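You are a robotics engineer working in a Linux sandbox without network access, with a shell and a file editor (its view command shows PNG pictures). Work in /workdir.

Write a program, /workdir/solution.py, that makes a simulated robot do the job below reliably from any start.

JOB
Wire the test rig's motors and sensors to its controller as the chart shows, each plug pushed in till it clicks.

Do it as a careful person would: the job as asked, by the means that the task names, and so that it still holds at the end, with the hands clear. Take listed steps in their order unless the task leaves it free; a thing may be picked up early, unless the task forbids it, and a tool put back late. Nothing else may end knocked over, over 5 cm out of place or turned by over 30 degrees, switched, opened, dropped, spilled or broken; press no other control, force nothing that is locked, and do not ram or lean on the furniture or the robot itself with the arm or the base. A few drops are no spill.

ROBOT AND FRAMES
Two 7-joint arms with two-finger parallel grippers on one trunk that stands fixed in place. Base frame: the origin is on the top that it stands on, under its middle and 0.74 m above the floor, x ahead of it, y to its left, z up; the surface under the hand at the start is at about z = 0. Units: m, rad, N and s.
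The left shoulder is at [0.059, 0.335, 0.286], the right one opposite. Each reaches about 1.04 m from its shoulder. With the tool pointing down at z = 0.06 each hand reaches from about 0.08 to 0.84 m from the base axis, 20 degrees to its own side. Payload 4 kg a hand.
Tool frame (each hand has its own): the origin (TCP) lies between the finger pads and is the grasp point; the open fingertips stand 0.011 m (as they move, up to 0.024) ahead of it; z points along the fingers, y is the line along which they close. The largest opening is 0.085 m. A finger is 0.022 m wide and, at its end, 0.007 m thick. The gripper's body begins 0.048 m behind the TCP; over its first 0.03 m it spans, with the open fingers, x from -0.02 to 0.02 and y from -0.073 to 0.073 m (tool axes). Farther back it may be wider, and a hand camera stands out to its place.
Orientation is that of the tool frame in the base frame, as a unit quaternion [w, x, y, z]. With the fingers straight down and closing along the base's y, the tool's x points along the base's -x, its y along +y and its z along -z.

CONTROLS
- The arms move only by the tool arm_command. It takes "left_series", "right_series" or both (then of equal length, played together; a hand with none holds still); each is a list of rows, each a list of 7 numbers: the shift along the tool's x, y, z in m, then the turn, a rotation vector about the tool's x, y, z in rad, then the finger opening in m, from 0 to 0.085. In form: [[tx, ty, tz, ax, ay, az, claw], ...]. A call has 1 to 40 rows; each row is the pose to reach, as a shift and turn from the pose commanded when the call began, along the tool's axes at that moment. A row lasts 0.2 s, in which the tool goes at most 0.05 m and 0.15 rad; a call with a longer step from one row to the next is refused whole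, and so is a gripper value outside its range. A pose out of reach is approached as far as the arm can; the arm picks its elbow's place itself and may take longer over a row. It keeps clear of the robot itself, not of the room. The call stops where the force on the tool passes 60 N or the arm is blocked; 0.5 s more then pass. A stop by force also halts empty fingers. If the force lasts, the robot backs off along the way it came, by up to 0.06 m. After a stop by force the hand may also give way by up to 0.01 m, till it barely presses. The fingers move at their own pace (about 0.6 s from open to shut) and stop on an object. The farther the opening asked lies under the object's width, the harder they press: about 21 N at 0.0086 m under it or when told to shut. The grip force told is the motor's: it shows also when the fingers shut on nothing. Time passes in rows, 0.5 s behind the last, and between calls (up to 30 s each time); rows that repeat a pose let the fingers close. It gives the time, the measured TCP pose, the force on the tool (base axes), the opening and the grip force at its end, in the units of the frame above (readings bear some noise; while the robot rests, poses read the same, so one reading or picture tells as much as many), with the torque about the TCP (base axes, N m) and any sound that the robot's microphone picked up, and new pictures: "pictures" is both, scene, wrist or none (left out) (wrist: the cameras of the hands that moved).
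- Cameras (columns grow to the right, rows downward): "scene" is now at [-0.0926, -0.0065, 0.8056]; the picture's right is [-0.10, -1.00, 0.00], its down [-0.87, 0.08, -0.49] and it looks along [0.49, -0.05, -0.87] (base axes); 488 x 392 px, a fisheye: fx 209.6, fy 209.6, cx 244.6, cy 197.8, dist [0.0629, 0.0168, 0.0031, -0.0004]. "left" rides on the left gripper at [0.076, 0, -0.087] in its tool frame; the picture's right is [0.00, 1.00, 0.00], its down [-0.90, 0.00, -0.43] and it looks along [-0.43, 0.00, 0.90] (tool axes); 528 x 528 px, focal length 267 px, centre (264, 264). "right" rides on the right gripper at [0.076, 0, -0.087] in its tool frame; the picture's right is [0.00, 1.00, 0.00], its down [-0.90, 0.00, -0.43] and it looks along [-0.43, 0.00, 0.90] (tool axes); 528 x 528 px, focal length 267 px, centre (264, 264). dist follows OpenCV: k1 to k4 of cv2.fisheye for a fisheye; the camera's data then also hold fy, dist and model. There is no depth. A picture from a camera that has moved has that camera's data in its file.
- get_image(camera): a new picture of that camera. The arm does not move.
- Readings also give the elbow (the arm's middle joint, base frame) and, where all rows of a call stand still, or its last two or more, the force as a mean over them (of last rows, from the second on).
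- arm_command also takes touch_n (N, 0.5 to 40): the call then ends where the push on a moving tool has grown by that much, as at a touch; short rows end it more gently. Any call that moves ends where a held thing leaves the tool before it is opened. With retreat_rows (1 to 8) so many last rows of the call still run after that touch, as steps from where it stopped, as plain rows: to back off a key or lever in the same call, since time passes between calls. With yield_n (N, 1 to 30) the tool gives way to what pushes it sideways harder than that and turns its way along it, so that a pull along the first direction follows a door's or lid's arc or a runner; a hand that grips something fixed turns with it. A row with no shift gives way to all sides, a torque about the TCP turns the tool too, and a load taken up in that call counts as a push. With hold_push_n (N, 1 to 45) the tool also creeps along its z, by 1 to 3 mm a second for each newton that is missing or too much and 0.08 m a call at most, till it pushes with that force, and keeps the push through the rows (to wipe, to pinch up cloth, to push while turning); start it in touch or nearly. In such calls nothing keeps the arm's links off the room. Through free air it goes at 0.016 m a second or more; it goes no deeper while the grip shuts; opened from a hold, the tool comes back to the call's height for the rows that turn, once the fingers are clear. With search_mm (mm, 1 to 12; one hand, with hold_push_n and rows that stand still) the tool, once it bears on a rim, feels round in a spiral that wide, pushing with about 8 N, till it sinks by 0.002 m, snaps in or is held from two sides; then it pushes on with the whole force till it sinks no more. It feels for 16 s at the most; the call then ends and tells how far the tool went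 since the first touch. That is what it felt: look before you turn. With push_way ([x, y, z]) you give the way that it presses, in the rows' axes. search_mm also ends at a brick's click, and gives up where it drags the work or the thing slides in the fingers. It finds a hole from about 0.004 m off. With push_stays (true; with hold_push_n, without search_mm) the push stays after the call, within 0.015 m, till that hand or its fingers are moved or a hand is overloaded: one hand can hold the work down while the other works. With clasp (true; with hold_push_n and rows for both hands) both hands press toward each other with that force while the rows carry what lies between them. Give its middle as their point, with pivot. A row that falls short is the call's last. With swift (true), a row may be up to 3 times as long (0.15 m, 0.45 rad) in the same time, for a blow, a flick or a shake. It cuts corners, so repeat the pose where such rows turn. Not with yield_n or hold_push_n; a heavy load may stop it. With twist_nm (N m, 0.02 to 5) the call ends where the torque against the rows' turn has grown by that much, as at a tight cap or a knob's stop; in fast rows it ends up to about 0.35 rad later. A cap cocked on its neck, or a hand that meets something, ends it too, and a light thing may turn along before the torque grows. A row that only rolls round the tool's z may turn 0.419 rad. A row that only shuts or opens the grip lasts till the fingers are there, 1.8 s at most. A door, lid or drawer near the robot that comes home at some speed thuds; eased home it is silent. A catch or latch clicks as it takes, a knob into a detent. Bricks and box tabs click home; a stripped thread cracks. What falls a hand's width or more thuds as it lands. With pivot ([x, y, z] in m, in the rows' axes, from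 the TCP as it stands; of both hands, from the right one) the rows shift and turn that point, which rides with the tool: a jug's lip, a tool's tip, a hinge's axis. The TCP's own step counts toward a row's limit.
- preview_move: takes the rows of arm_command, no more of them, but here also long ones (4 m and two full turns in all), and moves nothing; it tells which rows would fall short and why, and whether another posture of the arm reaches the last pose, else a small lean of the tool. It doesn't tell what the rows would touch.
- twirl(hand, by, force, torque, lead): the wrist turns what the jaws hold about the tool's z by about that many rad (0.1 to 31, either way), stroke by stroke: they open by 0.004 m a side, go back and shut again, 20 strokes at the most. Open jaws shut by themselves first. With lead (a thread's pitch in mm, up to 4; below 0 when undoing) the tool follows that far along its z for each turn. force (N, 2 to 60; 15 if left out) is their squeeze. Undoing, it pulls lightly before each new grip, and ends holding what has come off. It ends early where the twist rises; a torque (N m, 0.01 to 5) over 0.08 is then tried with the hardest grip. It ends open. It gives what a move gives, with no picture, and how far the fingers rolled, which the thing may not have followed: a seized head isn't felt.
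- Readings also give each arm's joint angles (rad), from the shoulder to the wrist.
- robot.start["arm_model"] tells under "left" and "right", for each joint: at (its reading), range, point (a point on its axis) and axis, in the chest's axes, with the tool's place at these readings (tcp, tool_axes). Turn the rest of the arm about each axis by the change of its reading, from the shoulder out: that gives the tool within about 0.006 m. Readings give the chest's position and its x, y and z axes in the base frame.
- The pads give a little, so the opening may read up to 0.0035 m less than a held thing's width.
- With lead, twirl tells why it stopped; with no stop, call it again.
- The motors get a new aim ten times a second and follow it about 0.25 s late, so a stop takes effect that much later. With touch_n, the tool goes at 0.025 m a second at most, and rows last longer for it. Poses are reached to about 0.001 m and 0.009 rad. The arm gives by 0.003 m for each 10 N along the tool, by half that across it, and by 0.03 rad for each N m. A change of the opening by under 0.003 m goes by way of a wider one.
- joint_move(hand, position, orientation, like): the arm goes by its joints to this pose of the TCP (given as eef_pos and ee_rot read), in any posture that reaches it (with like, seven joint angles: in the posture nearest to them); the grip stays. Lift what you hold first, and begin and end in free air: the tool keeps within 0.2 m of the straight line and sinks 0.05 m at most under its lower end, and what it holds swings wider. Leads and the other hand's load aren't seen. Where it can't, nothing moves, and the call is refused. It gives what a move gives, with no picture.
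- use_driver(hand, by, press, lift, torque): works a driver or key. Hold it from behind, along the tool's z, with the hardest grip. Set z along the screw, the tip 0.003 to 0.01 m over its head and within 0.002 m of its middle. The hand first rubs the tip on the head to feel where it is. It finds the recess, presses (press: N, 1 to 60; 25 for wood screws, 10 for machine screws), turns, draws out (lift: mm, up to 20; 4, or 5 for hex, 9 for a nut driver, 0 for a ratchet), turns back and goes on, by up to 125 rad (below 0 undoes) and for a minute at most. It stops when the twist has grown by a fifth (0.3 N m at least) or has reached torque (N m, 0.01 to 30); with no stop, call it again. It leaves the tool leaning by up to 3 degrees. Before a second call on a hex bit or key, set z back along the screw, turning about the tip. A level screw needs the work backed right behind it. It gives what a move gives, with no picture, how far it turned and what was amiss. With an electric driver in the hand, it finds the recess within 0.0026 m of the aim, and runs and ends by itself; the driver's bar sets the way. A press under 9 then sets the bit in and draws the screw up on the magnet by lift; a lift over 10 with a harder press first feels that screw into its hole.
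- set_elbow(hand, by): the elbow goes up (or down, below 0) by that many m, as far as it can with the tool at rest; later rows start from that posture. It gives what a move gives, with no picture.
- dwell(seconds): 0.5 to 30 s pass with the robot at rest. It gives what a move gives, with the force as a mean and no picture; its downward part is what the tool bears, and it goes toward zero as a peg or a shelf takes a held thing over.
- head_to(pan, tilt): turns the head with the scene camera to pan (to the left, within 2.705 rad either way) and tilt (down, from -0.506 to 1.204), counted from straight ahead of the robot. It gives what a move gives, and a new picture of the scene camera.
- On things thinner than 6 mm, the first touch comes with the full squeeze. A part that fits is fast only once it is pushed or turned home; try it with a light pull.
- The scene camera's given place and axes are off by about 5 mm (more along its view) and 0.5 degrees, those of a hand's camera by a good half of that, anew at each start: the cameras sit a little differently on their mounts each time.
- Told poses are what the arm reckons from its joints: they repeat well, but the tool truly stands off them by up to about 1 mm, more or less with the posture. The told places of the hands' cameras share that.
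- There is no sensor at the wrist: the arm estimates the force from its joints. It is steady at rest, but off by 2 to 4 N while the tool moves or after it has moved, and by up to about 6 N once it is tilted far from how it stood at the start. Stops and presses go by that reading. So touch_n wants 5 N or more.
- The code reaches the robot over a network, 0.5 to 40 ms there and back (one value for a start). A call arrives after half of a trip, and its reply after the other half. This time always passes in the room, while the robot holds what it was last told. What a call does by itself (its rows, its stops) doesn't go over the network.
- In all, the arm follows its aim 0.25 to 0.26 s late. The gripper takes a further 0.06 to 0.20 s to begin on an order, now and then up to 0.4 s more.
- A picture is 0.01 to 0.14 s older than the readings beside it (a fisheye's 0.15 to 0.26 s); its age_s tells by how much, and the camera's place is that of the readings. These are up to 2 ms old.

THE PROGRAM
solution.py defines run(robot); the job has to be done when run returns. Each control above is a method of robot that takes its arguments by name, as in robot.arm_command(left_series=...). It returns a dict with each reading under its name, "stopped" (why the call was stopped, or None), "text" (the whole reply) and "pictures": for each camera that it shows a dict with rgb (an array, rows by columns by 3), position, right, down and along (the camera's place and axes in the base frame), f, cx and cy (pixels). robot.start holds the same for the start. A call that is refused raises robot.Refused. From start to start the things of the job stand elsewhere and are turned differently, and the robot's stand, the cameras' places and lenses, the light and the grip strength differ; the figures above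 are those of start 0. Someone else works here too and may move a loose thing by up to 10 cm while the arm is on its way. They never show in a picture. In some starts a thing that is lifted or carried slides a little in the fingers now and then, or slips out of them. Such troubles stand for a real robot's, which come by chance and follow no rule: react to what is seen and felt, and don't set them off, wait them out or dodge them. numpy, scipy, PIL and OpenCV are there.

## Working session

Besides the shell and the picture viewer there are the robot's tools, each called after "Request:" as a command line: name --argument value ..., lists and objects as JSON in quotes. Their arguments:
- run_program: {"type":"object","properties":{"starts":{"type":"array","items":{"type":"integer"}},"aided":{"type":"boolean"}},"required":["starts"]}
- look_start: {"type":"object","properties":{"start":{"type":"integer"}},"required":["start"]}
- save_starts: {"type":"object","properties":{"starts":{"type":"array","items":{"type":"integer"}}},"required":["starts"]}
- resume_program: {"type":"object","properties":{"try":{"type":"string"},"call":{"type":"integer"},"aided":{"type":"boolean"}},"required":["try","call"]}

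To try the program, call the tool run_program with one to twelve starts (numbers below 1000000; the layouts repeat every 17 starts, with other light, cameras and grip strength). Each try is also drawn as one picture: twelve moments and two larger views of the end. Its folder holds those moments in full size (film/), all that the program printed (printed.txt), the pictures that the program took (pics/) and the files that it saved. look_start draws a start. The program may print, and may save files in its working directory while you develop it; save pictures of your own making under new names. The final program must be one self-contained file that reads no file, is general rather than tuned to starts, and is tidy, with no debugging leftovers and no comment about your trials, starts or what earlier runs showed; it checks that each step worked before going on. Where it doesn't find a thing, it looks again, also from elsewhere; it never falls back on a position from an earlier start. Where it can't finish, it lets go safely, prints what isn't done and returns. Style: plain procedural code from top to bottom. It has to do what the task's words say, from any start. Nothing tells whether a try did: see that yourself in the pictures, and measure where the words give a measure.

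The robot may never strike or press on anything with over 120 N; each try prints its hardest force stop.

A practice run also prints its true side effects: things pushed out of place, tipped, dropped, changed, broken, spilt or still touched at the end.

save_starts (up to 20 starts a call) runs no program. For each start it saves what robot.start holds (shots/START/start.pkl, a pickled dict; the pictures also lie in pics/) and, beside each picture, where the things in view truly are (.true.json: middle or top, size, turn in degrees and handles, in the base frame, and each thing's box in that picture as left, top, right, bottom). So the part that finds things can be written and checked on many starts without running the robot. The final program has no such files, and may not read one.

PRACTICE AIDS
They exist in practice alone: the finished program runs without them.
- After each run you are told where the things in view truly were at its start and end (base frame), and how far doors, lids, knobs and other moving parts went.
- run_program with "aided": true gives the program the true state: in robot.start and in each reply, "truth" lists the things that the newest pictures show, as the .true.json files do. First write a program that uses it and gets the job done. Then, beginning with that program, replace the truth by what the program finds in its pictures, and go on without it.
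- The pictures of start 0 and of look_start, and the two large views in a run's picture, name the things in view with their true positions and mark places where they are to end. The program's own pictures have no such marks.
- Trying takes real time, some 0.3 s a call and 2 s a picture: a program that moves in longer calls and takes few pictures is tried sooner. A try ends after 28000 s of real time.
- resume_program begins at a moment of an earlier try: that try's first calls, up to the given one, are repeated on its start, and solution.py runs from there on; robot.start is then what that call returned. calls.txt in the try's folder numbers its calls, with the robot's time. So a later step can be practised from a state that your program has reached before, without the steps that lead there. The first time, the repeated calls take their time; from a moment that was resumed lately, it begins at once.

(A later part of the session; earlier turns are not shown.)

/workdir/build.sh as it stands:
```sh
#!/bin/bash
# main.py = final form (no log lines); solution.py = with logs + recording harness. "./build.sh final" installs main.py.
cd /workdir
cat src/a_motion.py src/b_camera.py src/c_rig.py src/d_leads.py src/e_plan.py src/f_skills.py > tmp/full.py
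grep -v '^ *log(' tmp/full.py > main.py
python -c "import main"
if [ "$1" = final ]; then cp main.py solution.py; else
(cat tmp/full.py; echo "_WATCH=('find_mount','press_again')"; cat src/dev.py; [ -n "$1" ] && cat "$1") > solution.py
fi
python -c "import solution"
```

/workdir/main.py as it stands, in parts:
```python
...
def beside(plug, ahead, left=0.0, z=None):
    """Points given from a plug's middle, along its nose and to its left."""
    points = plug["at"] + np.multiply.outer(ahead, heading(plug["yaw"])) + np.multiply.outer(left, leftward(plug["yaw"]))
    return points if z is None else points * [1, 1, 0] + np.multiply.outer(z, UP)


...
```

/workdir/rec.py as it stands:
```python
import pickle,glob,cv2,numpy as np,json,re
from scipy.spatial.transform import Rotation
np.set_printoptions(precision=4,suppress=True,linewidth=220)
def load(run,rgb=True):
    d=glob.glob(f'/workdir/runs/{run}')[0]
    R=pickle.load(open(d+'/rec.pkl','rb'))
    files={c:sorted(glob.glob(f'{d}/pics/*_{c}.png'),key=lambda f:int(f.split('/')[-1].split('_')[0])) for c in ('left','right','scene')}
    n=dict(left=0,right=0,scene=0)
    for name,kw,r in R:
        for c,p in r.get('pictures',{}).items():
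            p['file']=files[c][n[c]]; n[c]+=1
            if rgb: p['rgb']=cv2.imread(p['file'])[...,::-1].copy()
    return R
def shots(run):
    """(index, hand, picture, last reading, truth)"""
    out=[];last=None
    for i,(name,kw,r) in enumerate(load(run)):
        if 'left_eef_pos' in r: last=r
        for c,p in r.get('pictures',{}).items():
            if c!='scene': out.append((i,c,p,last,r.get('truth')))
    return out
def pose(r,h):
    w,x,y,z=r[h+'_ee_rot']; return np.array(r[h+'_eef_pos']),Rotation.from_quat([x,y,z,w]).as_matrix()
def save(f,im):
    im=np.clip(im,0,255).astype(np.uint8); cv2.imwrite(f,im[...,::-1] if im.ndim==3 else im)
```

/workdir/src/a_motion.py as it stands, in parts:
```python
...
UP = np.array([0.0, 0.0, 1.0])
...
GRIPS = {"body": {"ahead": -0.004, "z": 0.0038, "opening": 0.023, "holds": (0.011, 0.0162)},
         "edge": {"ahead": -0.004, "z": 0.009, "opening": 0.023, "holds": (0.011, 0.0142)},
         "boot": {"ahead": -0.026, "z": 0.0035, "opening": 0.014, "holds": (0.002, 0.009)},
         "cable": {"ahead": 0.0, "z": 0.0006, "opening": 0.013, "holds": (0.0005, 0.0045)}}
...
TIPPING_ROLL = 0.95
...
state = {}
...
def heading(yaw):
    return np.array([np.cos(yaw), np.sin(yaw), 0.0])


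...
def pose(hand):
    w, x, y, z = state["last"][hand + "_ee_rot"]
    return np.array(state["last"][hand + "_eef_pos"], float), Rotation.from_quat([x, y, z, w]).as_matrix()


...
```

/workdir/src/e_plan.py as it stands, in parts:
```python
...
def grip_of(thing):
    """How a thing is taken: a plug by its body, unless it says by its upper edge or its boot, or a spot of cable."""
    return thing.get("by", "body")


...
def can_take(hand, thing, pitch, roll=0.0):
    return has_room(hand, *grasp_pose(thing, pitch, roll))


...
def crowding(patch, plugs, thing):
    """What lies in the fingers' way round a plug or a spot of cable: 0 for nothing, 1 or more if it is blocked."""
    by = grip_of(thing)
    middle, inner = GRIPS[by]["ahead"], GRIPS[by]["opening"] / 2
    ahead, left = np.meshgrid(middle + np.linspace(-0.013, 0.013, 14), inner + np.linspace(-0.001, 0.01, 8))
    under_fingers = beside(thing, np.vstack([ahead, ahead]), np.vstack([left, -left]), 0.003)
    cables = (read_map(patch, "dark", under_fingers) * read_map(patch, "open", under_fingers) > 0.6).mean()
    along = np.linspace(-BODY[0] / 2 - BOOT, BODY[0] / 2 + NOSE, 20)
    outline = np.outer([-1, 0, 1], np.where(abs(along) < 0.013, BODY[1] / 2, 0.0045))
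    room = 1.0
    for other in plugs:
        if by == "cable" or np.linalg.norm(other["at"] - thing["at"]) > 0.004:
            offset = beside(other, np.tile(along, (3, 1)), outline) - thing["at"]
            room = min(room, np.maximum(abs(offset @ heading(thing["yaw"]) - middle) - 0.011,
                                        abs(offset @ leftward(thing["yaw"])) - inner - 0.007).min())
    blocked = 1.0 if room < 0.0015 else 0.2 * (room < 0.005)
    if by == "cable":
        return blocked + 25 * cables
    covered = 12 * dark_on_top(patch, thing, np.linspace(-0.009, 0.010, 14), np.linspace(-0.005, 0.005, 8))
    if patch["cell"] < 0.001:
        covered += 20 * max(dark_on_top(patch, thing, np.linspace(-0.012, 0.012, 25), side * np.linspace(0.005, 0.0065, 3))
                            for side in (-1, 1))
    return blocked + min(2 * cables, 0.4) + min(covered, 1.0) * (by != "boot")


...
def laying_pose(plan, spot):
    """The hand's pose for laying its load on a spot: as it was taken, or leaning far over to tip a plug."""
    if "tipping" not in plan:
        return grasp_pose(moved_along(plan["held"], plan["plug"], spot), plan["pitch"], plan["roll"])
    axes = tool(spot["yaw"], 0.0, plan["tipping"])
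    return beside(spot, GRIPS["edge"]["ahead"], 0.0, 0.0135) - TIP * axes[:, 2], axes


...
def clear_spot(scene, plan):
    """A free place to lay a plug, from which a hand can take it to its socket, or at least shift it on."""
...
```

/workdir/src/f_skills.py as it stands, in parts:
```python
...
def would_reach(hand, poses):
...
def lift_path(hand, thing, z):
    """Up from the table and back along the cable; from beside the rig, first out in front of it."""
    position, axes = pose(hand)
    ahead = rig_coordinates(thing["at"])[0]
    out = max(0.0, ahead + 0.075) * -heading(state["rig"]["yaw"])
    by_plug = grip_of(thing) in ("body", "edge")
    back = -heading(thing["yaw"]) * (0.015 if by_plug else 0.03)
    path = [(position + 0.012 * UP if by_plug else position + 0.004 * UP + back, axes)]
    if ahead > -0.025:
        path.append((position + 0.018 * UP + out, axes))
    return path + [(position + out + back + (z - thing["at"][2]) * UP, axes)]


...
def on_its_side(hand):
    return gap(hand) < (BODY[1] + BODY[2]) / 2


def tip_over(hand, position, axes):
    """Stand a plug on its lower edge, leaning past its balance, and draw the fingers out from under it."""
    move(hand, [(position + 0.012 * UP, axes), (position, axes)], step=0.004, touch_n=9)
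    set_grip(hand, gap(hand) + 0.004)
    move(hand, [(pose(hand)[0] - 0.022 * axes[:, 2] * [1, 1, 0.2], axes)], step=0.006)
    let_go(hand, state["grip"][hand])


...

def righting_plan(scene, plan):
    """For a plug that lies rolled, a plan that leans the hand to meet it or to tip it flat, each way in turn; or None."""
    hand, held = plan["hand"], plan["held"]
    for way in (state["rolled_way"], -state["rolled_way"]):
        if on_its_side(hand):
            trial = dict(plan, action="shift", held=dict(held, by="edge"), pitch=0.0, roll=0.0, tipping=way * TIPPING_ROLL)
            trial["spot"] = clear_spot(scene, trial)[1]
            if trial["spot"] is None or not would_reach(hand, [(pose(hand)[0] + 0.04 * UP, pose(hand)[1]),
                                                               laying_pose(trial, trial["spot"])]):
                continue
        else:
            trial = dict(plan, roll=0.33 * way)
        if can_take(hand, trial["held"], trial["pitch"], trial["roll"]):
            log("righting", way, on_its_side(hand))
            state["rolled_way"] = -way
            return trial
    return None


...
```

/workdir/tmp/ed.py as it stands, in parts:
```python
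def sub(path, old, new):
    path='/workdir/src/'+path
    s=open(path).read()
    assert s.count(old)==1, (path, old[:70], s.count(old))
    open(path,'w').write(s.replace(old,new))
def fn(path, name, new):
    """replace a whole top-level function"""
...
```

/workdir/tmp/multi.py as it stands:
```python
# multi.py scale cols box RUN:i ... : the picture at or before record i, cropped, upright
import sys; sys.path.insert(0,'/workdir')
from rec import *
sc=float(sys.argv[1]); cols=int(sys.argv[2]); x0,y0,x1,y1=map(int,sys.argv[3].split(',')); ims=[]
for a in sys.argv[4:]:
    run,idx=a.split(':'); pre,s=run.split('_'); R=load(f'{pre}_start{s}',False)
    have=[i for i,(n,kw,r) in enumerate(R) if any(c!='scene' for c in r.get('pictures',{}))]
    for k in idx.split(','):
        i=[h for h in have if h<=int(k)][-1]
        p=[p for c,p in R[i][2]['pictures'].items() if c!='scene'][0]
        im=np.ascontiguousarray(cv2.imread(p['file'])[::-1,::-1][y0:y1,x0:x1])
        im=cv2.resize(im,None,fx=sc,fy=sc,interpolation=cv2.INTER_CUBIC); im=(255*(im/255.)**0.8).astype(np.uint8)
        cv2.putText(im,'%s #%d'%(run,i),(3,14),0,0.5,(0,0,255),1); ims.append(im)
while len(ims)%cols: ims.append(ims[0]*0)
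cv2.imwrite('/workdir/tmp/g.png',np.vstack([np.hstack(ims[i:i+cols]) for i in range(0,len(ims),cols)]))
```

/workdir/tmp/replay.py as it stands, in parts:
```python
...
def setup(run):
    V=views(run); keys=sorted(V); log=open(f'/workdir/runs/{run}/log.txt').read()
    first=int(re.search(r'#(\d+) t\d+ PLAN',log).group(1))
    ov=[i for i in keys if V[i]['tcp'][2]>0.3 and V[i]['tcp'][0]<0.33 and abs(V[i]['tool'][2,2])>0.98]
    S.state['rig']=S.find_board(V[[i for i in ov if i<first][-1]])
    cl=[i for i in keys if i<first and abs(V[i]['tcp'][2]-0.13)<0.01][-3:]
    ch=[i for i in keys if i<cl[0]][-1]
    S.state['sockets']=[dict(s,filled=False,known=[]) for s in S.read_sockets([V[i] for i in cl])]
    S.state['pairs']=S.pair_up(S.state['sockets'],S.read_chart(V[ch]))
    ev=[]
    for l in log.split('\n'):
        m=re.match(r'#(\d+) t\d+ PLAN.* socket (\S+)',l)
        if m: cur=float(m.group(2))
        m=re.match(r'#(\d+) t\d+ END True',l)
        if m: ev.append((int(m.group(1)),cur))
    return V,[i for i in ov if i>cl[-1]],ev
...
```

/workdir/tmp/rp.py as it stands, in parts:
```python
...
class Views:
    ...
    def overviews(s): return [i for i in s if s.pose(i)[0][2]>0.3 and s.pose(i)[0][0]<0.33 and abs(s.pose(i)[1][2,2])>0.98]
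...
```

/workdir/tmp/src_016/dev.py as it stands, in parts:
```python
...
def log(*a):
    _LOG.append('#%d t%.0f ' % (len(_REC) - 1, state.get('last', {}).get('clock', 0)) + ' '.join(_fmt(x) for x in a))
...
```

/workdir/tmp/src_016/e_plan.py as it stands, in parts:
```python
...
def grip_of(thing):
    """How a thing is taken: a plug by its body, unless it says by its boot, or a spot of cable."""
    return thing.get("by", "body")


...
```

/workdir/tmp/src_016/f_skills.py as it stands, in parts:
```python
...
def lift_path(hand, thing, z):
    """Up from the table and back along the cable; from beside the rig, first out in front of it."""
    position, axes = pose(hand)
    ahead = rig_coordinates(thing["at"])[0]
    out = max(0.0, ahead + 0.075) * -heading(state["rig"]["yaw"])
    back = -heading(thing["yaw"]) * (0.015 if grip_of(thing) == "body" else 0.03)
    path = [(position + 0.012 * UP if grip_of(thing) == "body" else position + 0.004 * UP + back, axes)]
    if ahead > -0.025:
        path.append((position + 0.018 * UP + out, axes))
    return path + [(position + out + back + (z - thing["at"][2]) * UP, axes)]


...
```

```bash
cd /workdir && for s in 34 26; do grep 'RES\|gap\|stopped\|END\|REFUS\|close look None\|Error' runs/018_start$s/log.txt | cut -c1-130; echo; done
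```

```text
#4 REFUSED joint_move it found no way there; nothing moved
#9 REFUSED joint_move it found no way there; nothing moved
#32 t74 RES before 0 [0.0130, 90, [0.2440, 0.1870, 0.0070]] boot way 1 right
#37 t84 gap 0.0081 tips 0.0044
#41 arm_command stopped=None | right hand out of reach, approached as far as the arm can: row 4 (row 4: joint 5, 6 at its end (1 i
#44 arm_command stopped=None | right hand out of reach, approached as far as the arm can: row 2 (row 2: joint 5, 6 at its end (1 i
#44 t98 RES -> None [0.0150, 90, [0.1410, 0.2040, 0.0080]]
#45 arm_command stopped=None | right hand out of reach, approached as far as the arm can: row 1 (row 1: joint 5, 6 at its end (1 i
#50 t111 RES before 1 [0.0150, 90, [0.1410, 0.2040, 0.0080]] boot way -1 right
#55 t121 gap 0.0081 tips 0.0038
#62 t135 RES -> None [0.0130, 90, [0.1380, 0.2470, 0.0070]]
#69 t148 RES before 2 [0.0130, 90, [0.1380, 0.2470, 0.0070]] boot way 1 right
#70 arm_command stopped=None | right hand out of reach, approached as far as the arm can: row 20 (row 20: the arm would meet the o
#70 t153 RES -> boot [0.0130, 90, [0.1380, 0.2470, 0.0070]]
#76 t167 RES before 3 [0.0130, 90, [0.1380, 0.2470, 0.0070]] boot way 1 right
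#77 arm_command stopped=None | right hand out of reach, approached as far as the arm can: row 20 (row 20: the arm would meet the o
#77 t172 RES -> boot [0.0130, 90, [0.1380, 0.2470, 0.0070]]
#83 t186 RES before 4 [0.0130, 90, [0.1380, 0.2470, 0.0070]] boot way 1 right
#84 arm_command stopped=None | right hand out of reach, approached as far as the arm can: row 20 (row 20: the arm would meet the o
#84 t191 RES -> boot [0.0130, 90, [0.1380, 0.2470, 0.0070]]
#93 t214 gap 0.0159 tips 0.0060
#97 t224 gap 0.0159
#102 arm_command stopped=stopped in row 3 (left hand): it sank and bears again, or is held from two sides; the commanded pose is n
#104 arm_command stopped=stopped in row 3 (left hand): it sank and bears again, or is held from two sides; the commanded pose is n
#104 t250 END True
#112 t266 RES before 6 [0.0130, 90, [0.2730, 0.1410, 0.0070]] boot way 1 right
#117 t275 gap 0.0081 tips 0.0035
#124 t290 RES -> None [0.0160, 85, [0.2710, 0.0470, 0.0070]]
#129 t303 RES before 7 [0.0160, 85, [0.2710, 0.0470, 0.0070]] edge way -1 left
#134 t311 gap 0.0152 tips 0.0093
#137 t314 RES -> edge [0.0130, 90, [0.2390, -0.1830, 0.0070]]
#141 t317 RES before 8 [0.0160, 86, [0.2710, 0.0480, 0.0070]] boot way -1 left
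#146 t329 gap 0.0085 tips 0.0039
#153 t343 RES -> None [0.0140, 89, [0.2870, -0.0880, 0.0070]]
#157 t349 RES before 9 [0.0140, 89, [0.2870, -0.0880, 0.0070]] boot way -1 left
#164 t361 gap 0.0085 tips 0.0037
#171 t376 RES -> None [0.0140, 88, [0.2860, -0.1350, 0.0070]]
#175 t380 RES before 10 [0.0140, 88, [0.2860, -0.1350, 0.0070]] boot way -1 left
#180 t392 gap 0.0081 tips 0.0035
#187 t408 RES -> None [0.0190, 81, [0.2510, -0.2990, 0.0090]]
#191 t412 RES skip
#200 t427 gap 0.0152 tips 0.0045
#209 t439 RES before 12 [0.0140, 89, [0.2490, -0.2260, 0.0070]] boot way 1 left
#215 t454 gap 0.0081 tips 0.0039
#216 arm_command stopped=None | left hand out of reach, approached as far as the arm can: row 26 (row 26: joint 6 at its end (1 is
#217 arm_command stopped=None | left hand out of reach, approached as far as the arm can: row 3 (row 3: joint 5, 6 at its end (1 i
#219 arm_command stopped=None | left hand out of reach, approached as far as the arm can: row 1 (row 1: joint 5, 6 at its end (1 i
#222 arm_command stopped=None | left hand out of reach, approached as far as the arm can: row 1 (row 1: joint 5, 6 at its end (1 i
#222 t468 RES -> None [0.0130, 90, [0.2650, -0.0550, 0.0070]]
#223 arm_command stopped=None | left hand out of reach, approached as far as the arm can: row 1 (row 1: joint 5, 6 at its end (1 i
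#226 t471 RES before 13 [0.0130, 90, [0.2650, -0.0550, 0.0070]] boot way 1 left
#231 t484 gap 0.0081 tips 0.0042
#238 t498 RES -> None [0.0150, 87, [0.2600, 0.0500, 0.0070]]
#242 t501 RES before 14 [0.0150, 87, [0.2600, 0.0500, 0.0070]] boot way -1 left
#248 t514 gap 0.0085 tips 0.0037
#255 t530 RES -> None [0.0140, 88, [0.2620, -0.1010, 0.0070]]
#259 t535 RES before 15 [0.0140, 88, [0.2620, -0.1010, 0.0070]] boot way 1 left
#265 t548 gap 0.0081 tips 0.0034
#267 arm_command stopped=None | left hand out of reach, approached as far as the arm can: row 3 (row 3: joint 5, 6 at its end (1 i
#269 arm_command stopped=None | left hand out of reach, approached as far as the arm can: row 1 (row 1: joint 5, 6 at its end (1 i
#272 arm_command stopped=None | left hand out of reach, approached as far as the arm can: row 1 (row 1: joint 5, 6 at its end (1 i
#272 t560 RES -> None [0.0150, 87, [0.2650, -0.0610, 0.0070]]
#273 arm_command stopped=None | left hand out of reach, approached as far as the arm can: row 1 (row 1: joint 5, 6 at its end (1 i
#276 t563 RES before 16 [0.0150, 87, [0.2650, -0.0610, 0.0070]] edge way -1 left
#281 t575 gap 0.0152 tips 0.0087
#284 t578 RES -> edge [0.0140, 88, [0.2650, -0.0610, 0.0070]]

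#30 t68 RES before 0 [0.0130, 90, [0.2930, 0.1520, 0.0070]] boot way 1 right
#35 t77 gap 0.0081 tips 0.0033
#39 arm_command stopped=None | right hand out of reach, approached as far as the arm can: row 3 (row 3: joint 5, 6 at its end (1 i
#42 arm_command stopped=None | right hand out of reach, approached as far as the arm can: row 1 (row 1: joint 5, 6 at its end (1 i
#42 t92 RES -> None [0.0150, 90, [0.1130, 0.1550, 0.0080]]
#43 arm_command stopped=None | right hand out of reach, approached as far as the arm can: row 1 (row 1: joint 5, 6 at its end (1 i
#48 t107 RES before 1 [0.0150, 90, [0.1130, 0.1550, 0.0080]] boot way -1 right
#53 t120 gap 0.0081 tips 0.0038
#54 arm_command stopped=None | right hand out of reach, approached as far as the arm can: row 20 (row 20: the arm would meet the r
#54 t125 carry stopped [0.1225 0.1508 0.0545] 0.0081 [ 0.  -0.3 -1.8]
#55 arm_command stopped=None | right hand out of reach, approached as far as the arm can: row 1 (row 1: the arm would meet the rob
#56 arm_command stopped=None | right hand out of reach, approached as far as the arm can: row 5 (row 5: the arm would meet the rob
#59 t131 RES -> shift [0.0150, 90, [0.1180, 0.1790, 0.0080]]
#65 t146 RES before 2 [0.0150, 90, [0.1180, 0.1790, 0.0080]] edge way -1 right
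#70 t156 gap 0.0132 tips 0.0094
#77 t170 RES -> None [0.0130, 90, [0.1170, 0.2230, 0.0070]]
#83 t185 RES before 3 [0.0130, 90, [0.1170, 0.2230, 0.0070]] boot way -1 right
#90 t197 gap 0.0081 tips 0.0036
#97 t211 RES -> None [0.0170, 86, [0.1460, 0.2520, 0.0080]]
#103 t226 RES before 4 [0.0170, 86, [0.1460, 0.2520, 0.0080]] boot way -1 right
#108 t237 gap 0.0081 tips 0.0035
#115 t251 RES -> None [0.0130, 90, [0.1880, 0.2400, 0.0070]]
#128 t277 gap 0.0160 tips 0.0042
#132 t288 gap 0.0160
#136 arm_command stopped=stopped in row 6 (left hand): the force on the tool changed by as much as was asked; the commanded pose n
#137 arm_command stopped=stopped in row 3 (left hand): it sank and bears again, or is held from two sides; the commanded pose is n
#139 arm_command stopped=stopped in row 3 (left hand): it sank and bears again, or is held from two sides; the commanded pose is n
#139 t308 END True
#147 t322 RES skip
#154 t332 gap 0.0148 tips 0.0048
#163 t348 RES before 7 [0.0130, 90, [0.2970, 0.1370, 0.0070]] boot way 1 right
#169 t361 gap 0.0081 tips 0.0040
#176 t376 RES -> None [0.0130, 90, [0.2760, 0.0970, 0.0070]]
#180 t380 RES before 8 [0.0130, 90, [0.2760, 0.0970, 0.0070]] boot way 1 right
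#185 t392 gap 0.0084 tips 0.0037
#192 t406 RES -> None [0.0130, 90, [0.2820, 0.0590, 0.0070]]
#196 t418 RES before 9 [0.0130, 90, [0.2820, 0.0590, 0.0070]] boot way 1 left
#202 t426 gap 0.0084 tips 0.0042
#209 arm_command stopped=None | left hand out of reach, approached as far as the arm can: row 3 (row 3: joint 5, 6 at its end (1 i
#209 t440 RES -> None [0.0180, 82, [0.2680, 0.0060, 0.0080]]
#210 arm_command stopped=None | left hand out of reach, approached as far as the arm can: row 1 (row 1: joint 5, 6 at its end (1 i
#213 t444 RES before 10 [0.0180, 82, [0.2680, 0.0060, 0.0080]] edge way -1 left
#220 t458 gap 0.0151 tips 0.0088
#223 t461 RES -> edge [0.0130, 90, [0.3260, -0.1490, 0.0070]]
#226 t463 RES before 11 [0.0190, 82, [0.2680, 0.0060, 0.0090]] boot way 1 left
#230 arm_command stopped=stopped in row 4 (left hand): the force on the tool changed by as much as was asked; the commanded pose n
#231 t476 RES -> boot [0.0210, 83, [0.2680, 0.0080, 0.0100]]
#234 t477 RES before 12 [0.0210, 83, [0.2680, 0.0080, 0.0100]] edge way 1 left
#240 t491 gap 0.0157 tips 0.0095
#243 t494 RES -> edge [0.0200, 82, [0.2670, 0.0100, 0.0090]]
#246 t496 RES before 13 [0.0200, 82, [0.2670, 0.0100, 0.0090]] boot way 1 left
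#251 arm_command stopped=stopped in row 4 (left hand): the force on the tool changed by as much as was asked; the commanded pose n
#252 t509 RES -> boot [0.0200, 83, [0.2680, 0.0100, 0.0090]]
#255 t511 RES before 14 [0.0200, 83, [0.2680, 0.0100, 0.0090]] edge way -1 left
#260 t523 gap 0.0157 tips 0.0089
#263 t526 RES -> edge [0.0130, 90, [0.3260, -0.1490, 0.0070]]
#266 t528 RES before 15 [0.0190, 83, [0.2670, 0.0130, 0.0090]] boot way 1 left
#271 t540 gap 0.0084 tips 0.0039
#273 arm_command stopped=None | left hand out of reach, approached as far as the arm can: row 4 (row 4: joint 5, 6 at its end (1 i
#275 arm_command stopped=None | left hand out of reach, approached as far as the arm can: row 1 (row 1: joint 5, 6 at its end (1 i
#278 arm_command stopped=None | left hand out of reach, approached as far as the arm can: row 1 (row 1: joint 5, 6 at its end (1 i
#278 t552 RES -> None [0.0170, 83, [0.2510, 0.0190, 0.0080]]
#279 arm_command stopped=None | left hand out of reach, approached as far as the arm can: row 1 (row 1: joint 5, 6 at its end (1 i
#282 t555 RES before 16 [0.0170, 83, [0.2510, 0.0190, 0.0080]] edge way 1 left
#287 t567 gap 0.0148 tips 0.0089
#290 t570 RES -> edge [0.0170, 83, [0.2510, 0.0190, 0.0080]]
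```

```bash
cd /workdir && python - <<'E'
from rec import *
import os
for d in sorted(glob.glob('/workdir/runs/0*_*')):
    if not os.path.exists(d+'/rec.pkl'): continue
    R=pickle.load(open(d+'/rec.pkl','rb')); hits=[]
    for i,(n,kw,r) in enumerate(R):
        for x in r.get('truth') or []:
            if x['name']=='lead plug' and 0.033<x['centre'][2]<0.039 and x['tilt']>84 and 70<x['yaw']<110: hits.append((i,x['centre'][:2],r.get('heard')))
    if hits: print(os.path.basename(d),len(hits),hits[0],hits[-1],[h for h in hits if h[2]][:3])
E
python tmp/multi.py 3 4 214,230,314,350 018_26:30,50,86,105,124 018_34:53,68; sed -n 1,3p runs/018_start26/printed.txt
```

```text
012_start3 74 (220, [0.326, 0.078], None) (293, [0.365, 0.079], None) [(225, [0.365, 0.079], 'snap'), (253, [0.365, 0.079], 'snap'), (280, [0.365, 0.079], 'snap')]
Not done: the lead for row 1 of the chart is not plugged in at both ends.
Not done: the lead for row 2 of the chart is not plugged in at both ends.
Not done: the lead for row 3 of the chart is not plugged in at both ends.
```

View /workdir/tmp/g.png

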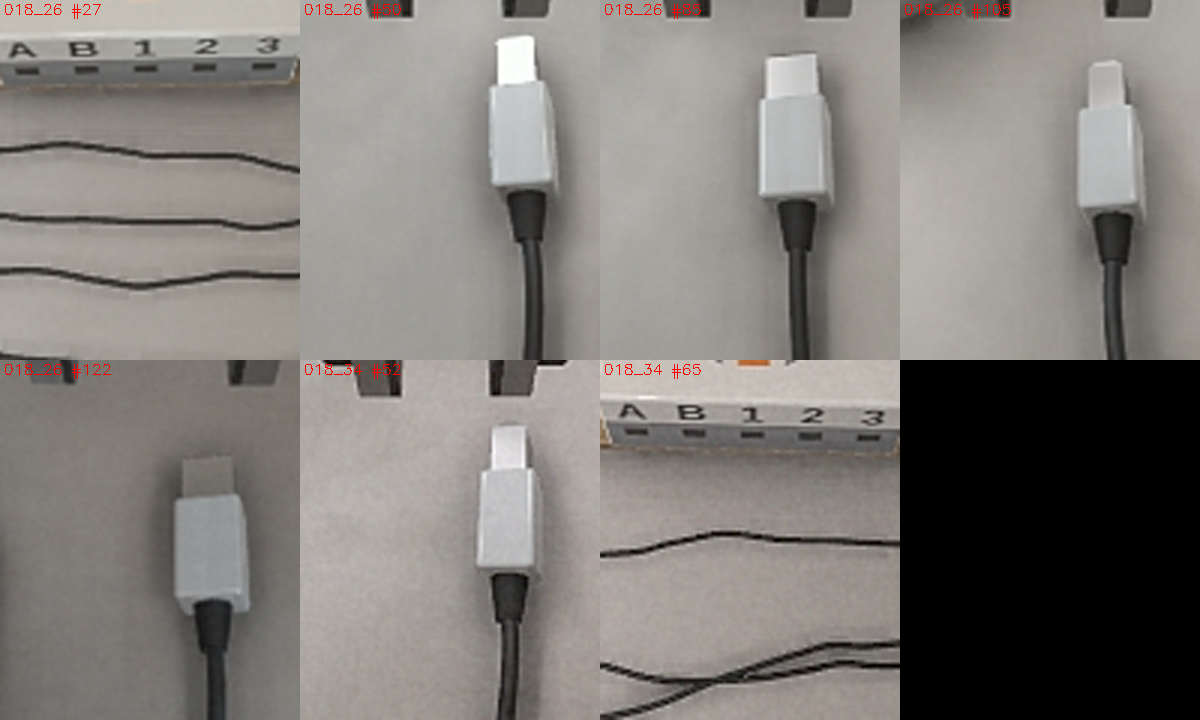

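```bash
cd /workdir && cat > tmp/e11.py <<'E'
from ed import *
sub('a_motion.py','''         "edge": {"ahead": -0.004, "z": 0.009, "opening": 0.023, "holds": (0.011, 0.0142)},
''','')
sub('e_plan.py','unless it says by its upper edge or its boot,','unless it says by its boot,')
sub('e_plan.py','''beside(spot, GRIPS["edge"]["ahead"], 0.0, 0.0135)''','''beside(spot, GRIPS["boot"]["ahead"], 0.0, 0.012)''')
sub('e_plan.py','''min(covered, 1.0) * (by != "boot")''','''min(covered, 1.0) * (by == "body")''')
sub('f_skills.py','''    by_plug = grip_of(thing) in ("body", "edge")
    back = -heading(thing["yaw"]) * (0.015 if by_plug else 0.03)
    path = [(position + 0.012 * UP if by_plug else position + 0.004 * UP + back, axes)]
''','''    back = -heading(thing["yaw"]) * (0.015 if grip_of(thing) == "body" else 0.03)
    path = [(position + 0.012 * UP if grip_of(thing) == "body" else position + 0.004 * UP + back, axes)]
''')
sub('f_skills.py','''"""Stand a plug on its lower edge, leaning past its balance, and draw the fingers out from under it."""''','''"""Lower a plug that leans past its balance, and draw the fingers out from under its boot."""''')
fn('f_skills.py','righting_plan','''
def righting_plan(scene, plan):
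    """For a held plug that lies rolled, a plan that tips it flat or leans the hand to meet it, each way in turn; or None."""
    hand, (position, axes) = plan["hand"], pose(plan["hand"])
    for way in (state["rolled_way"], -state["rolled_way"]):
        trial = dict(plan, roll=0.33 * way)
        if on_its_side(hand):
            trial.update(action="shift", held=dict(plan["held"], by="boot"), pitch=0.0, tipping=way * TIPPING_ROLL)
            trial["roll"] = -0.22 * way * can_take(hand, trial["held"], 0.0, -0.22 * way)
            trial["spot"] = clear_spot(scene, trial)[1]
            if not (trial["spot"] and would_reach(hand, [(position + 0.04 * UP, axes), laying_pose(trial, trial["spot"])])):
                continue
        if can_take(hand, trial["held"], trial["pitch"], trial["roll"]):
            log("righting", way, on_its_side(hand))
            state["rolled_way"] = -way
            return trial
    return None
''')
E
cd tmp && python e11.py && cd .. && ./build.sh && python - <<'E'
s=open('/workdir/tmp/replay.py').read()
s=s.replace("""    ov=[i for i in keys if V[i]['tcp'][2]>0.3 and V[i]['tcp'][0]<0.33 and abs(V[i]['tool'][2,2])>0.98]""","    ov=V.overviews()").replace("abs(V[i]['tcp'][2]-0.13)","abs(V.pose(i)[0][2]-0.13)")
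open('/workdir/tmp/replay.py','w').write(s)
E
cd tmp; for r in "016_start20 0 178" "016_start30 0 165" "016_start23 0 200"; do python replay.py $r | grep -v totals | cut -c1-200; echo; done
```

```text
41 NO PLAN
43 NO PLAN
66 NO PLAN
83 NO PLAN
107 NO PLAN
130 NO PLAN
152 NO PLAN
175 NO PLAN

44 NO PLAN
46 NO PLAN
70 NO PLAN
94 NO PLAN
117 NO PLAN
139 NO PLAN
162 NO PLAN

25 insert left {at:[ 0.3026 -0.2932  0.0065] yaw:-1.6608 sure:0.9421} 0.08 0.0 s -0.198 c -0.11 True None t 6.5 1.9
27 insert left {at:[ 0.3026 -0.2935  0.0065] yaw:-1.6758 sure:0.9503} 0.08 0.0 s -0.198 c -0.12 True None t 6.2 1.9
53 insert right {at:[0.3434 0.1493 0.0065] yaw:1.5544 sure:0.9337} 0.08 -0.22 s -0.064 c 0.12 True None t 9.3 0.1
78 insert right {at:[0.3098 0.2279 0.0065] yaw:1.4494 sure:0.9129} 0.08 0.0 s 0.187 c 1.24 True None t 5.8 1.9
103 shift right {at:[0.308  0.2273 0.0065] yaw:1.2994 sure:0.9504} 0.08 0.0 s -0.031 c 0.47 False {at:[0.293  0.1823 0.0065] yaw:1.3368} t 7.0 0.3
126 insert right {at:[0.2561 0.2135 0.0065] yaw:1.5708 sure:0.9303} 0.08 0.0 s 0.187 c 5.01 True None t 5.7 1.4
148 shift left {at:[0.2515 0.0062 0.002 ] yaw:-1.8101 by:cable} 0.0 0.0 s 0.069 c 1.46 True {at:[ 0.2804 -0.0931  0.0065] yaw:-1.7127} t 4.6 0.6
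163 insert left {at:[ 0.2762 -0.124   0.0065] yaw:-1.8271 sure:0.9464} 0.08 0.0 s 0.069 c 0.20 True None t 5.6 0.1
186 insert left {at:[ 0.2504 -0.3439  0.0065] yaw:-1.4194 sure:0.9636} 0.08 0.0 s -0.264 c 5.48 True None t 6.1 0.9
```

```bash
cd /workdir; ls; wc -l src/*.py main.py solution.py; cat tmp/replay.py
```

```text
build.sh
kin.py
lib0.py
main.py
pics
rec.py
runs
shots
solution.py
src
start0
tmp
vt.py
   136 src/a_motion.py
    96 src/b_camera.py
   188 src/c_rig.py
   146 src/d_leads.py
    50 src/dev.py
   299 src/e_plan.py
   629 src/f_skills.py
  1471 main.py
  1545 solution.py
  4560 total
# replay.py RUN [from to]: run the planner on a run's overviews (no preview)
from rp import *
import time
def setup(run):
    V=views(run); keys=sorted(V); log=open(f'/workdir/runs/{run}/log.txt').read()
    first=int(re.search(r'#(\d+) t\d+ PLAN',log).group(1))
    ov=V.overviews()
    S.state['rig']=S.find_board(V[[i for i in ov if i<first][-1]])
    cl=[i for i in keys if i<first and abs(V.pose(i)[0][2]-0.13)<0.01][-3:]
    ch=[i for i in keys if i<cl[0]][-1]
    S.state['sockets']=[dict(s,filled=False,known=[]) for s in S.read_sockets([V[i] for i in cl])]
    S.state['pairs']=S.pair_up(S.state['sockets'],S.read_chart(V[ch]))
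    ev=[]
    for l in log.split('\n'):
        m=re.match(r'#(\d+) t\d+ PLAN.* socket (\S+)',l)
        if m: cur=float(m.group(2))
        m=re.match(r'#(\d+) t\d+ END True',l)
        if m: ev.append((int(m.group(1)),cur))
    return V,[i for i in ov if i>cl[-1]],ev
def scene_at(V,i,ev):
    for s in S.state['sockets']: s['filled']=any(j<i and abs(l-s['left'])<0.012 for j,l in ev)
    view=V[i]; b=S.find_board(view)
    patch=S.table_map(view,S.rig_point(-0.14,0,0),(0.23,0.52),0.0015,S.BODY[2]/2)
    seated=[S.seat(s)['at'] for s in S.state['sockets'] if s['filled']]
    plugs=[p for p in S.find_plugs(patch) if all(np.linalg.norm(S.at_height(view,p['at'],S.SOCKET_Z)-at)>0.014 for at in seated)]
    loose=10-len(seated)
    return dict(patch=patch,plugs=plugs[:loose],missing=len(plugs)<loose)
if __name__=='__main__':
    run=sys.argv[1]; a=int(sys.argv[2]) if len(sys.argv)>2 else 0; b=int(sys.argv[3]) if len(sys.argv)>3 else 9999
    V,ov,ev=setup(run); S.would_reach=lambda *a:True; S.park=lambda h:None; S.log=lambda *a:print('   ',' '.join(S._fmt(x) for x in a))
    for i in ov:
        if not a<=i<=b: continue
        t=time.time(); sc=scene_at(V,i,ev); ts=S.list_tasks(sc); t1=time.time(); p=S.choose_plan(sc,ts)
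        if p is None: print(i,'NO PLAN'); continue
        (p['anchor'] or p['socket'])['known']=p['known']
        print(i,p['action'],p['hand'],S._fmt(p['held']),p['pitch'],p['roll'],'s %.3f c %.2f'%(p['socket']['left'],p['cost']),p['certain'],S._fmt(p.get('spot')),'t %.1f %.1f'%(t1-t,time.time()-t1))
```

```bash
cd /workdir; cat src/a_motion.py src/b_camera.py
```

```text
"""Wire a test rig's motors and sensors to its controller as the chart behind it shows."""
import cv2
import numpy as np
from scipy.ndimage import map_coordinates, maximum_filter, median_filter
from scipy.optimize import linear_sum_assignment
from scipy.sparse import csr_matrix
from scipy.sparse.csgraph import dijkstra
from scipy.spatial.transform import Rotation

HANDS = ("left", "right")
SIDE = {"left": 1.0, "right": -1.0}
OTHER = {"left": "right", "right": "left"}
UP = np.array([0.0, 0.0, 1.0])

# The hand, in m.
OPEN = 0.085
TIP = 0.0245
WRIST = 0.3095
CAMERA = np.array([0.076, 0.0, -0.087])
EDGE_BIAS = np.array([0.0011, 0.0, 0.0019])
HAND_OUTLINE = np.array([[sx * x, sy * y, TIP - back] for sx in (-1, 1) for sy in (-1, 0, 1) for x, y, back in (
    (0.011, 0.019, 0.0), (0.011, 0.025, 0.01), (0.011, 0.032, 0.03), (0.018, 0.048, 0.042), (0.018, 0.054, 0.055),
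    (0.018, 0.060, 0.07), (0.018, 0.067, 0.085), (0.04, 0.04, 0.10))]
    + [[x, y, -0.075] for x in (0.06, 0.08, 0.10) for y in (-0.03, 0.0, 0.03)])
WRIST_OUTLINE = np.array([[0.045 * np.cos(a), 0.045 * np.sin(a), z] for a in np.arange(8) * np.pi / 4 for z in (-0.15, -0.33)])
RELEASE_GAP = 0.021
POST_RADIUS = 0.055
GRIPS = {"body": {"ahead": -0.004, "z": 0.0038, "opening": 0.023, "holds": (0.011, 0.0162)},
         "boot": {"ahead": -0.026, "z": 0.0035, "opening": 0.014, "holds": (0.002, 0.009)},
         "cable": {"ahead": 0.0, "z": 0.0006, "opening": 0.013, "holds": (0.0005, 0.0045)}}
PITCHES = (0.08, 0.0, 0.18, 0.3, 0.42)
ROLLS = (0.0, 0.1, -0.1, 0.22, -0.22, 0.33, -0.33, 0.42, -0.42)
TIPPING_ROLL = 0.95
CARRY_Z = 0.07
STAND_OFF = 0.036

# The rig and its leads, in m.
RIG_LENGTH = 0.62
RIG_HEIGHT = 0.072
BOARD_HEIGHT = 0.025
SOCKET_Z = 0.036
BODY = np.array([0.024, 0.015, 0.013])
NOSE = 0.0125
NOSE_HEIGHT = 0.0072
BOOT = 0.010
BOOT_RADIUS = 0.004
CABLE = 0.403
NO_WAY = 12.0

state = {}


# ---------------------------------------------------------------- moving

def heading(yaw):
    return np.array([np.cos(yaw), np.sin(yaw), 0.0])


def leftward(yaw):
    return heading(yaw + np.pi / 2)


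def wrap(angle):
    return (angle + np.pi) % (2 * np.pi) - np.pi


def tool(yaw=0.0, pitch=0.0, roll=0.0):
    """Tool axes: fingers down, camera behind them as seen along yaw, tips swung ahead by pitch."""
    return Rotation.from_euler("ZYX", [yaw, -pitch, roll]).as_matrix() @ np.diag([-1.0, 1.0, -1.0])


def pose(hand):
    w, x, y, z = state["last"][hand + "_ee_rot"]
    return np.array(state["last"][hand + "_eef_pos"], float), Rotation.from_quat([x, y, z, w]).as_matrix()


def gap(hand):
    return state["last"][hand + "_finger_gap"]


def row(hand, start, position, axes):
    shift = start[1].T @ (position - start[0])
    turn = Rotation.from_matrix(start[1].T @ axes).as_rotvec()
    return [float(v) for v in (*shift, *turn, state["grip"][hand])]


def heard(sound):
    return sound in str(state["last"].get("heard"))


def command(hand, rows, **options):
    """Play rows on one arm, listening for a plug that pops out of its socket."""
    state["last"] = state["robot"].arm_command(**{hand + "_series": rows}, **options)
    state["popped"] = state["popped"] or heard("pop")


def move(hand, waypoints, step=0.04, grip=None, rest=0, **options):
    """Go through (position, axes) waypoints by step m a row. Tell whether nothing stopped the hand."""
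    if grip is not None:
        state["grip"][hand] = grip
    path, (p0, r0) = [], pose(hand)
    for p1, r1 in waypoints:
        turn = Rotation.from_matrix(r0.T @ r1).as_rotvec()
        n = int(np.ceil(max(1, np.linalg.norm(p1 - p0) / step, np.linalg.norm(turn) / min(0.13, 5 * step))))
        for t in np.arange(1, n + 1) / n:
            path.append((p0 + t * (p1 - p0), r0 @ Rotation.from_rotvec(t * turn).as_matrix()))
        p0, r0 = np.asarray(p1, float), r1
    path += path[-1:] * rest
    for first in range(0, len(path), 40):
        start = pose(hand)
        if first and np.linalg.norm(start[0] - path[first - 1][0]) > 0.008:
            return False
        command(hand, [row(hand, start, p, r) for p, r in path[first:first + 40]], **options)
        if state["last"]["stopped"]:
            return False
    return np.linalg.norm(pose(hand)[0] - p0) < 0.008


def settle(hand, position, axes, tolerance=0.0006):
    """Work off what friction in the joints has left of a move."""
    for _ in range(3):
        p, r = pose(hand)
        if np.linalg.norm(position - p) < tolerance and Rotation.from_matrix(r.T @ axes).magnitude() < 0.012:
            return
        move(hand, [(position, axes)], step=0.01)


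def set_grip(hand, opening):
    move(hand, [pose(hand)], grip=opening)


def swing(hand, position, axes, like):
    x, y, z, w = Rotation.from_matrix(axes).as_quat()
    state["last"] = state["robot"].joint_move(hand=hand, position=[float(v) for v in position],
                                              orientation=[float(v) for v in (w, x, y, z)], like=like)


# ---------------------------------------------------------------- cameras

def project(view, points):
    """Pixel (column, row) of points, with pixel middles at whole numbers."""
    local = (np.asarray(points, float) - view["position"]) @ view["axes"].T
    return view["f"] * local[..., :2] / np.maximum(local[..., 2:], 1e-3) + view["centre"]


def at_height(view, points, z):
    """Slide points along their sight lines to the height z."""
    rays = np.asarray(points, float) - view["position"]
    return view["position"] + rays * ((z - view["position"][2]) / rays[..., 2])[..., None]


def sample(view, points):
    """Colours seen at a 2-D array of points, and whether each lies in the picture short of the fingertips."""
    pixels = project(view, points).astype(np.float32)
    colours = cv2.remap(view["rgb"], pixels[..., 0], pixels[..., 1], cv2.INTER_LINEAR)
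    free = (pixels.min(-1) >= 0) & (pixels[..., 0] <= view["rgb"].shape[1] - 1) & (pixels[..., 1] < view["tip_row"])
    return colours, free


def grid(origin, first, first_steps, second, second_steps):
    return origin + first_steps[:, None, None] * first + second_steps[None, :, None] * second


def look(hand):
    """Take a picture with a hand's camera, and place the camera by the hand's pose."""
    picture = state["robot"].get_image(camera=hand)["pictures"][hand]
    position, axes = pose(hand)
    view = {"rgb": picture["rgb"].astype(np.float32), "f": picture["f"],
            "centre": np.array([picture["cx"], picture["cy"]]) - 0.5,
            "axes": np.array([picture["right"], picture["down"], picture["along"]], float),
            "position": position + axes @ state["mount"][hand], "tcp": position, "tool": axes}
    ahead = TIP - (TIP - 0.011) * (gap(hand) / OPEN) ** 2
    view["tip_row"] = project(view, position + axes @ [0.011, 0.0, ahead])[1] - 3
    return view


def find_mount(views):
    """The camera's place on the hand, from the edges of the open fingers in its pictures."""
    light = np.max([view["rgb"].mean(2) for view in views], 0)
    light = cv2.GaussianBlur(np.minimum(light, np.median(light[:250])), (0, 0), 0.7)
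    edge, outward = [], []
    for side in (-1, 1):
        for t in np.linspace(0, 1, 10):
            edge += [[-0.011, side * OPEN / 2, -0.018 + 0.026 * t], [-0.009 + 0.016 * t, side * OPEN / 2, 0.011],
                     [0.011, side * (OPEN / 2 + 0.002 + 0.005 * t), 0.011]]
            outward += [[0, -side, 0], [0, -side, 0], [0, 0, 1]]
    edge, outward = np.array(edge), np.array(outward, float)
    camera = dict(views[0], position=np.zeros(3), axes=views[0]["axes"] @ views[0]["tool"])
    mount = CAMERA + EDGE_BIAS
    for step, n, width in ((0.001, 8, 0.0012), (0.0003, 4, 0.0006), (0.0001, 4, 0.0005)):
        trials = mount + step * (np.indices([2 * n + 1] * 3).reshape(3, -1).T - n)
        out, inside = (project(camera, edge + s * width * outward - trials[:, None]).T[::-1] for s in (1, -1))
        contrast = map_coordinates(light, out, order=1) - map_coordinates(light, inside, order=1)
        mount = trials[np.sqrt(np.clip(contrast, 0, None)).sum(0).argmax()]
    return mount - EDGE_BIAS


def hidden_by_posts(view, points):
    """Whether the posts that the arms stand on hide these points."""
    rays = (points - view["position"])[..., :2]
    hidden = np.zeros(points.shape[:-1], bool)
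    for shoulder in state["shoulder"].values():
        post = (shoulder - view["position"])[:2]
        nearest = np.clip(rays @ post / (np.sum(rays ** 2, -1) + 1e-9), 0, 1)[..., None] * rays
        hidden |= np.linalg.norm(nearest - post, axis=-1) < POST_RADIUS
    return hidden


def table_map(view, middle, half, cell, z, yaw=0.0):
    """A patch of the table from above: how dark and how blue each cell is against the bare table."""
    steps = [np.arange(-round(h / cell), round(h / cell) + 1) * cell for h in half]
    points = grid(np.array([middle[0], middle[1], z]), heading(yaw), steps[0], leftward(yaw), steps[1])
    colours, seen = sample(view, points)
    colours, seen, on_table = colours + 2.0, seen & ~hidden_by_posts(view, points), ~hidden_by_rig(view, points)
    open_table = seen & on_table
    ground = np.median(colours[open_table if open_table.any() else ~open_table], 0)
    small = (max(2, int(half[1] / 0.003)), max(2, int(half[0] / 0.003)))
    for spread, low, high in ((0.07, 0.6, 1.4), (0.045, 0.8, 1.2), (0.035, 0.88, 1.12)):
        ratio = colours / ground
        light = ratio.mean(2)
        bare = open_table & (light > low) & (light < high) & (np.ptp(ratio, axis=2) < spread * light + 0.02)
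        weighted = np.dstack([colours, np.ones_like(light)]) * bare[..., None]
        weighted = cv2.resize(weighted.astype(np.float32), small, interpolation=cv2.INTER_AREA)
        weighted = cv2.GaussianBlur(weighted, (0, 0), 2.0) + 0.01 * cv2.GaussianBlur(weighted, (0, 0), 10)
        weighted = cv2.resize(weighted, light.shape[::-1])
        ground = (weighted[..., :3] + 1e-6 * ground) / (weighted[..., 3:] + 1e-6)
    ratio = (colours / ground).astype(np.float32)
    light = ratio.mean(2)
    return {"view": view, "points": points, "cell": cell, "yaw": yaw, "unseen": on_table & ~seen, "open": open_table,
            "light": np.where(seen, light, 1), "dark": np.clip((0.78 - light) / 0.38, 0, 1) * seen,
            "blue": np.clip(ratio[..., 2] - ratio[..., 0], -0.08, 0.25) * seen}
```

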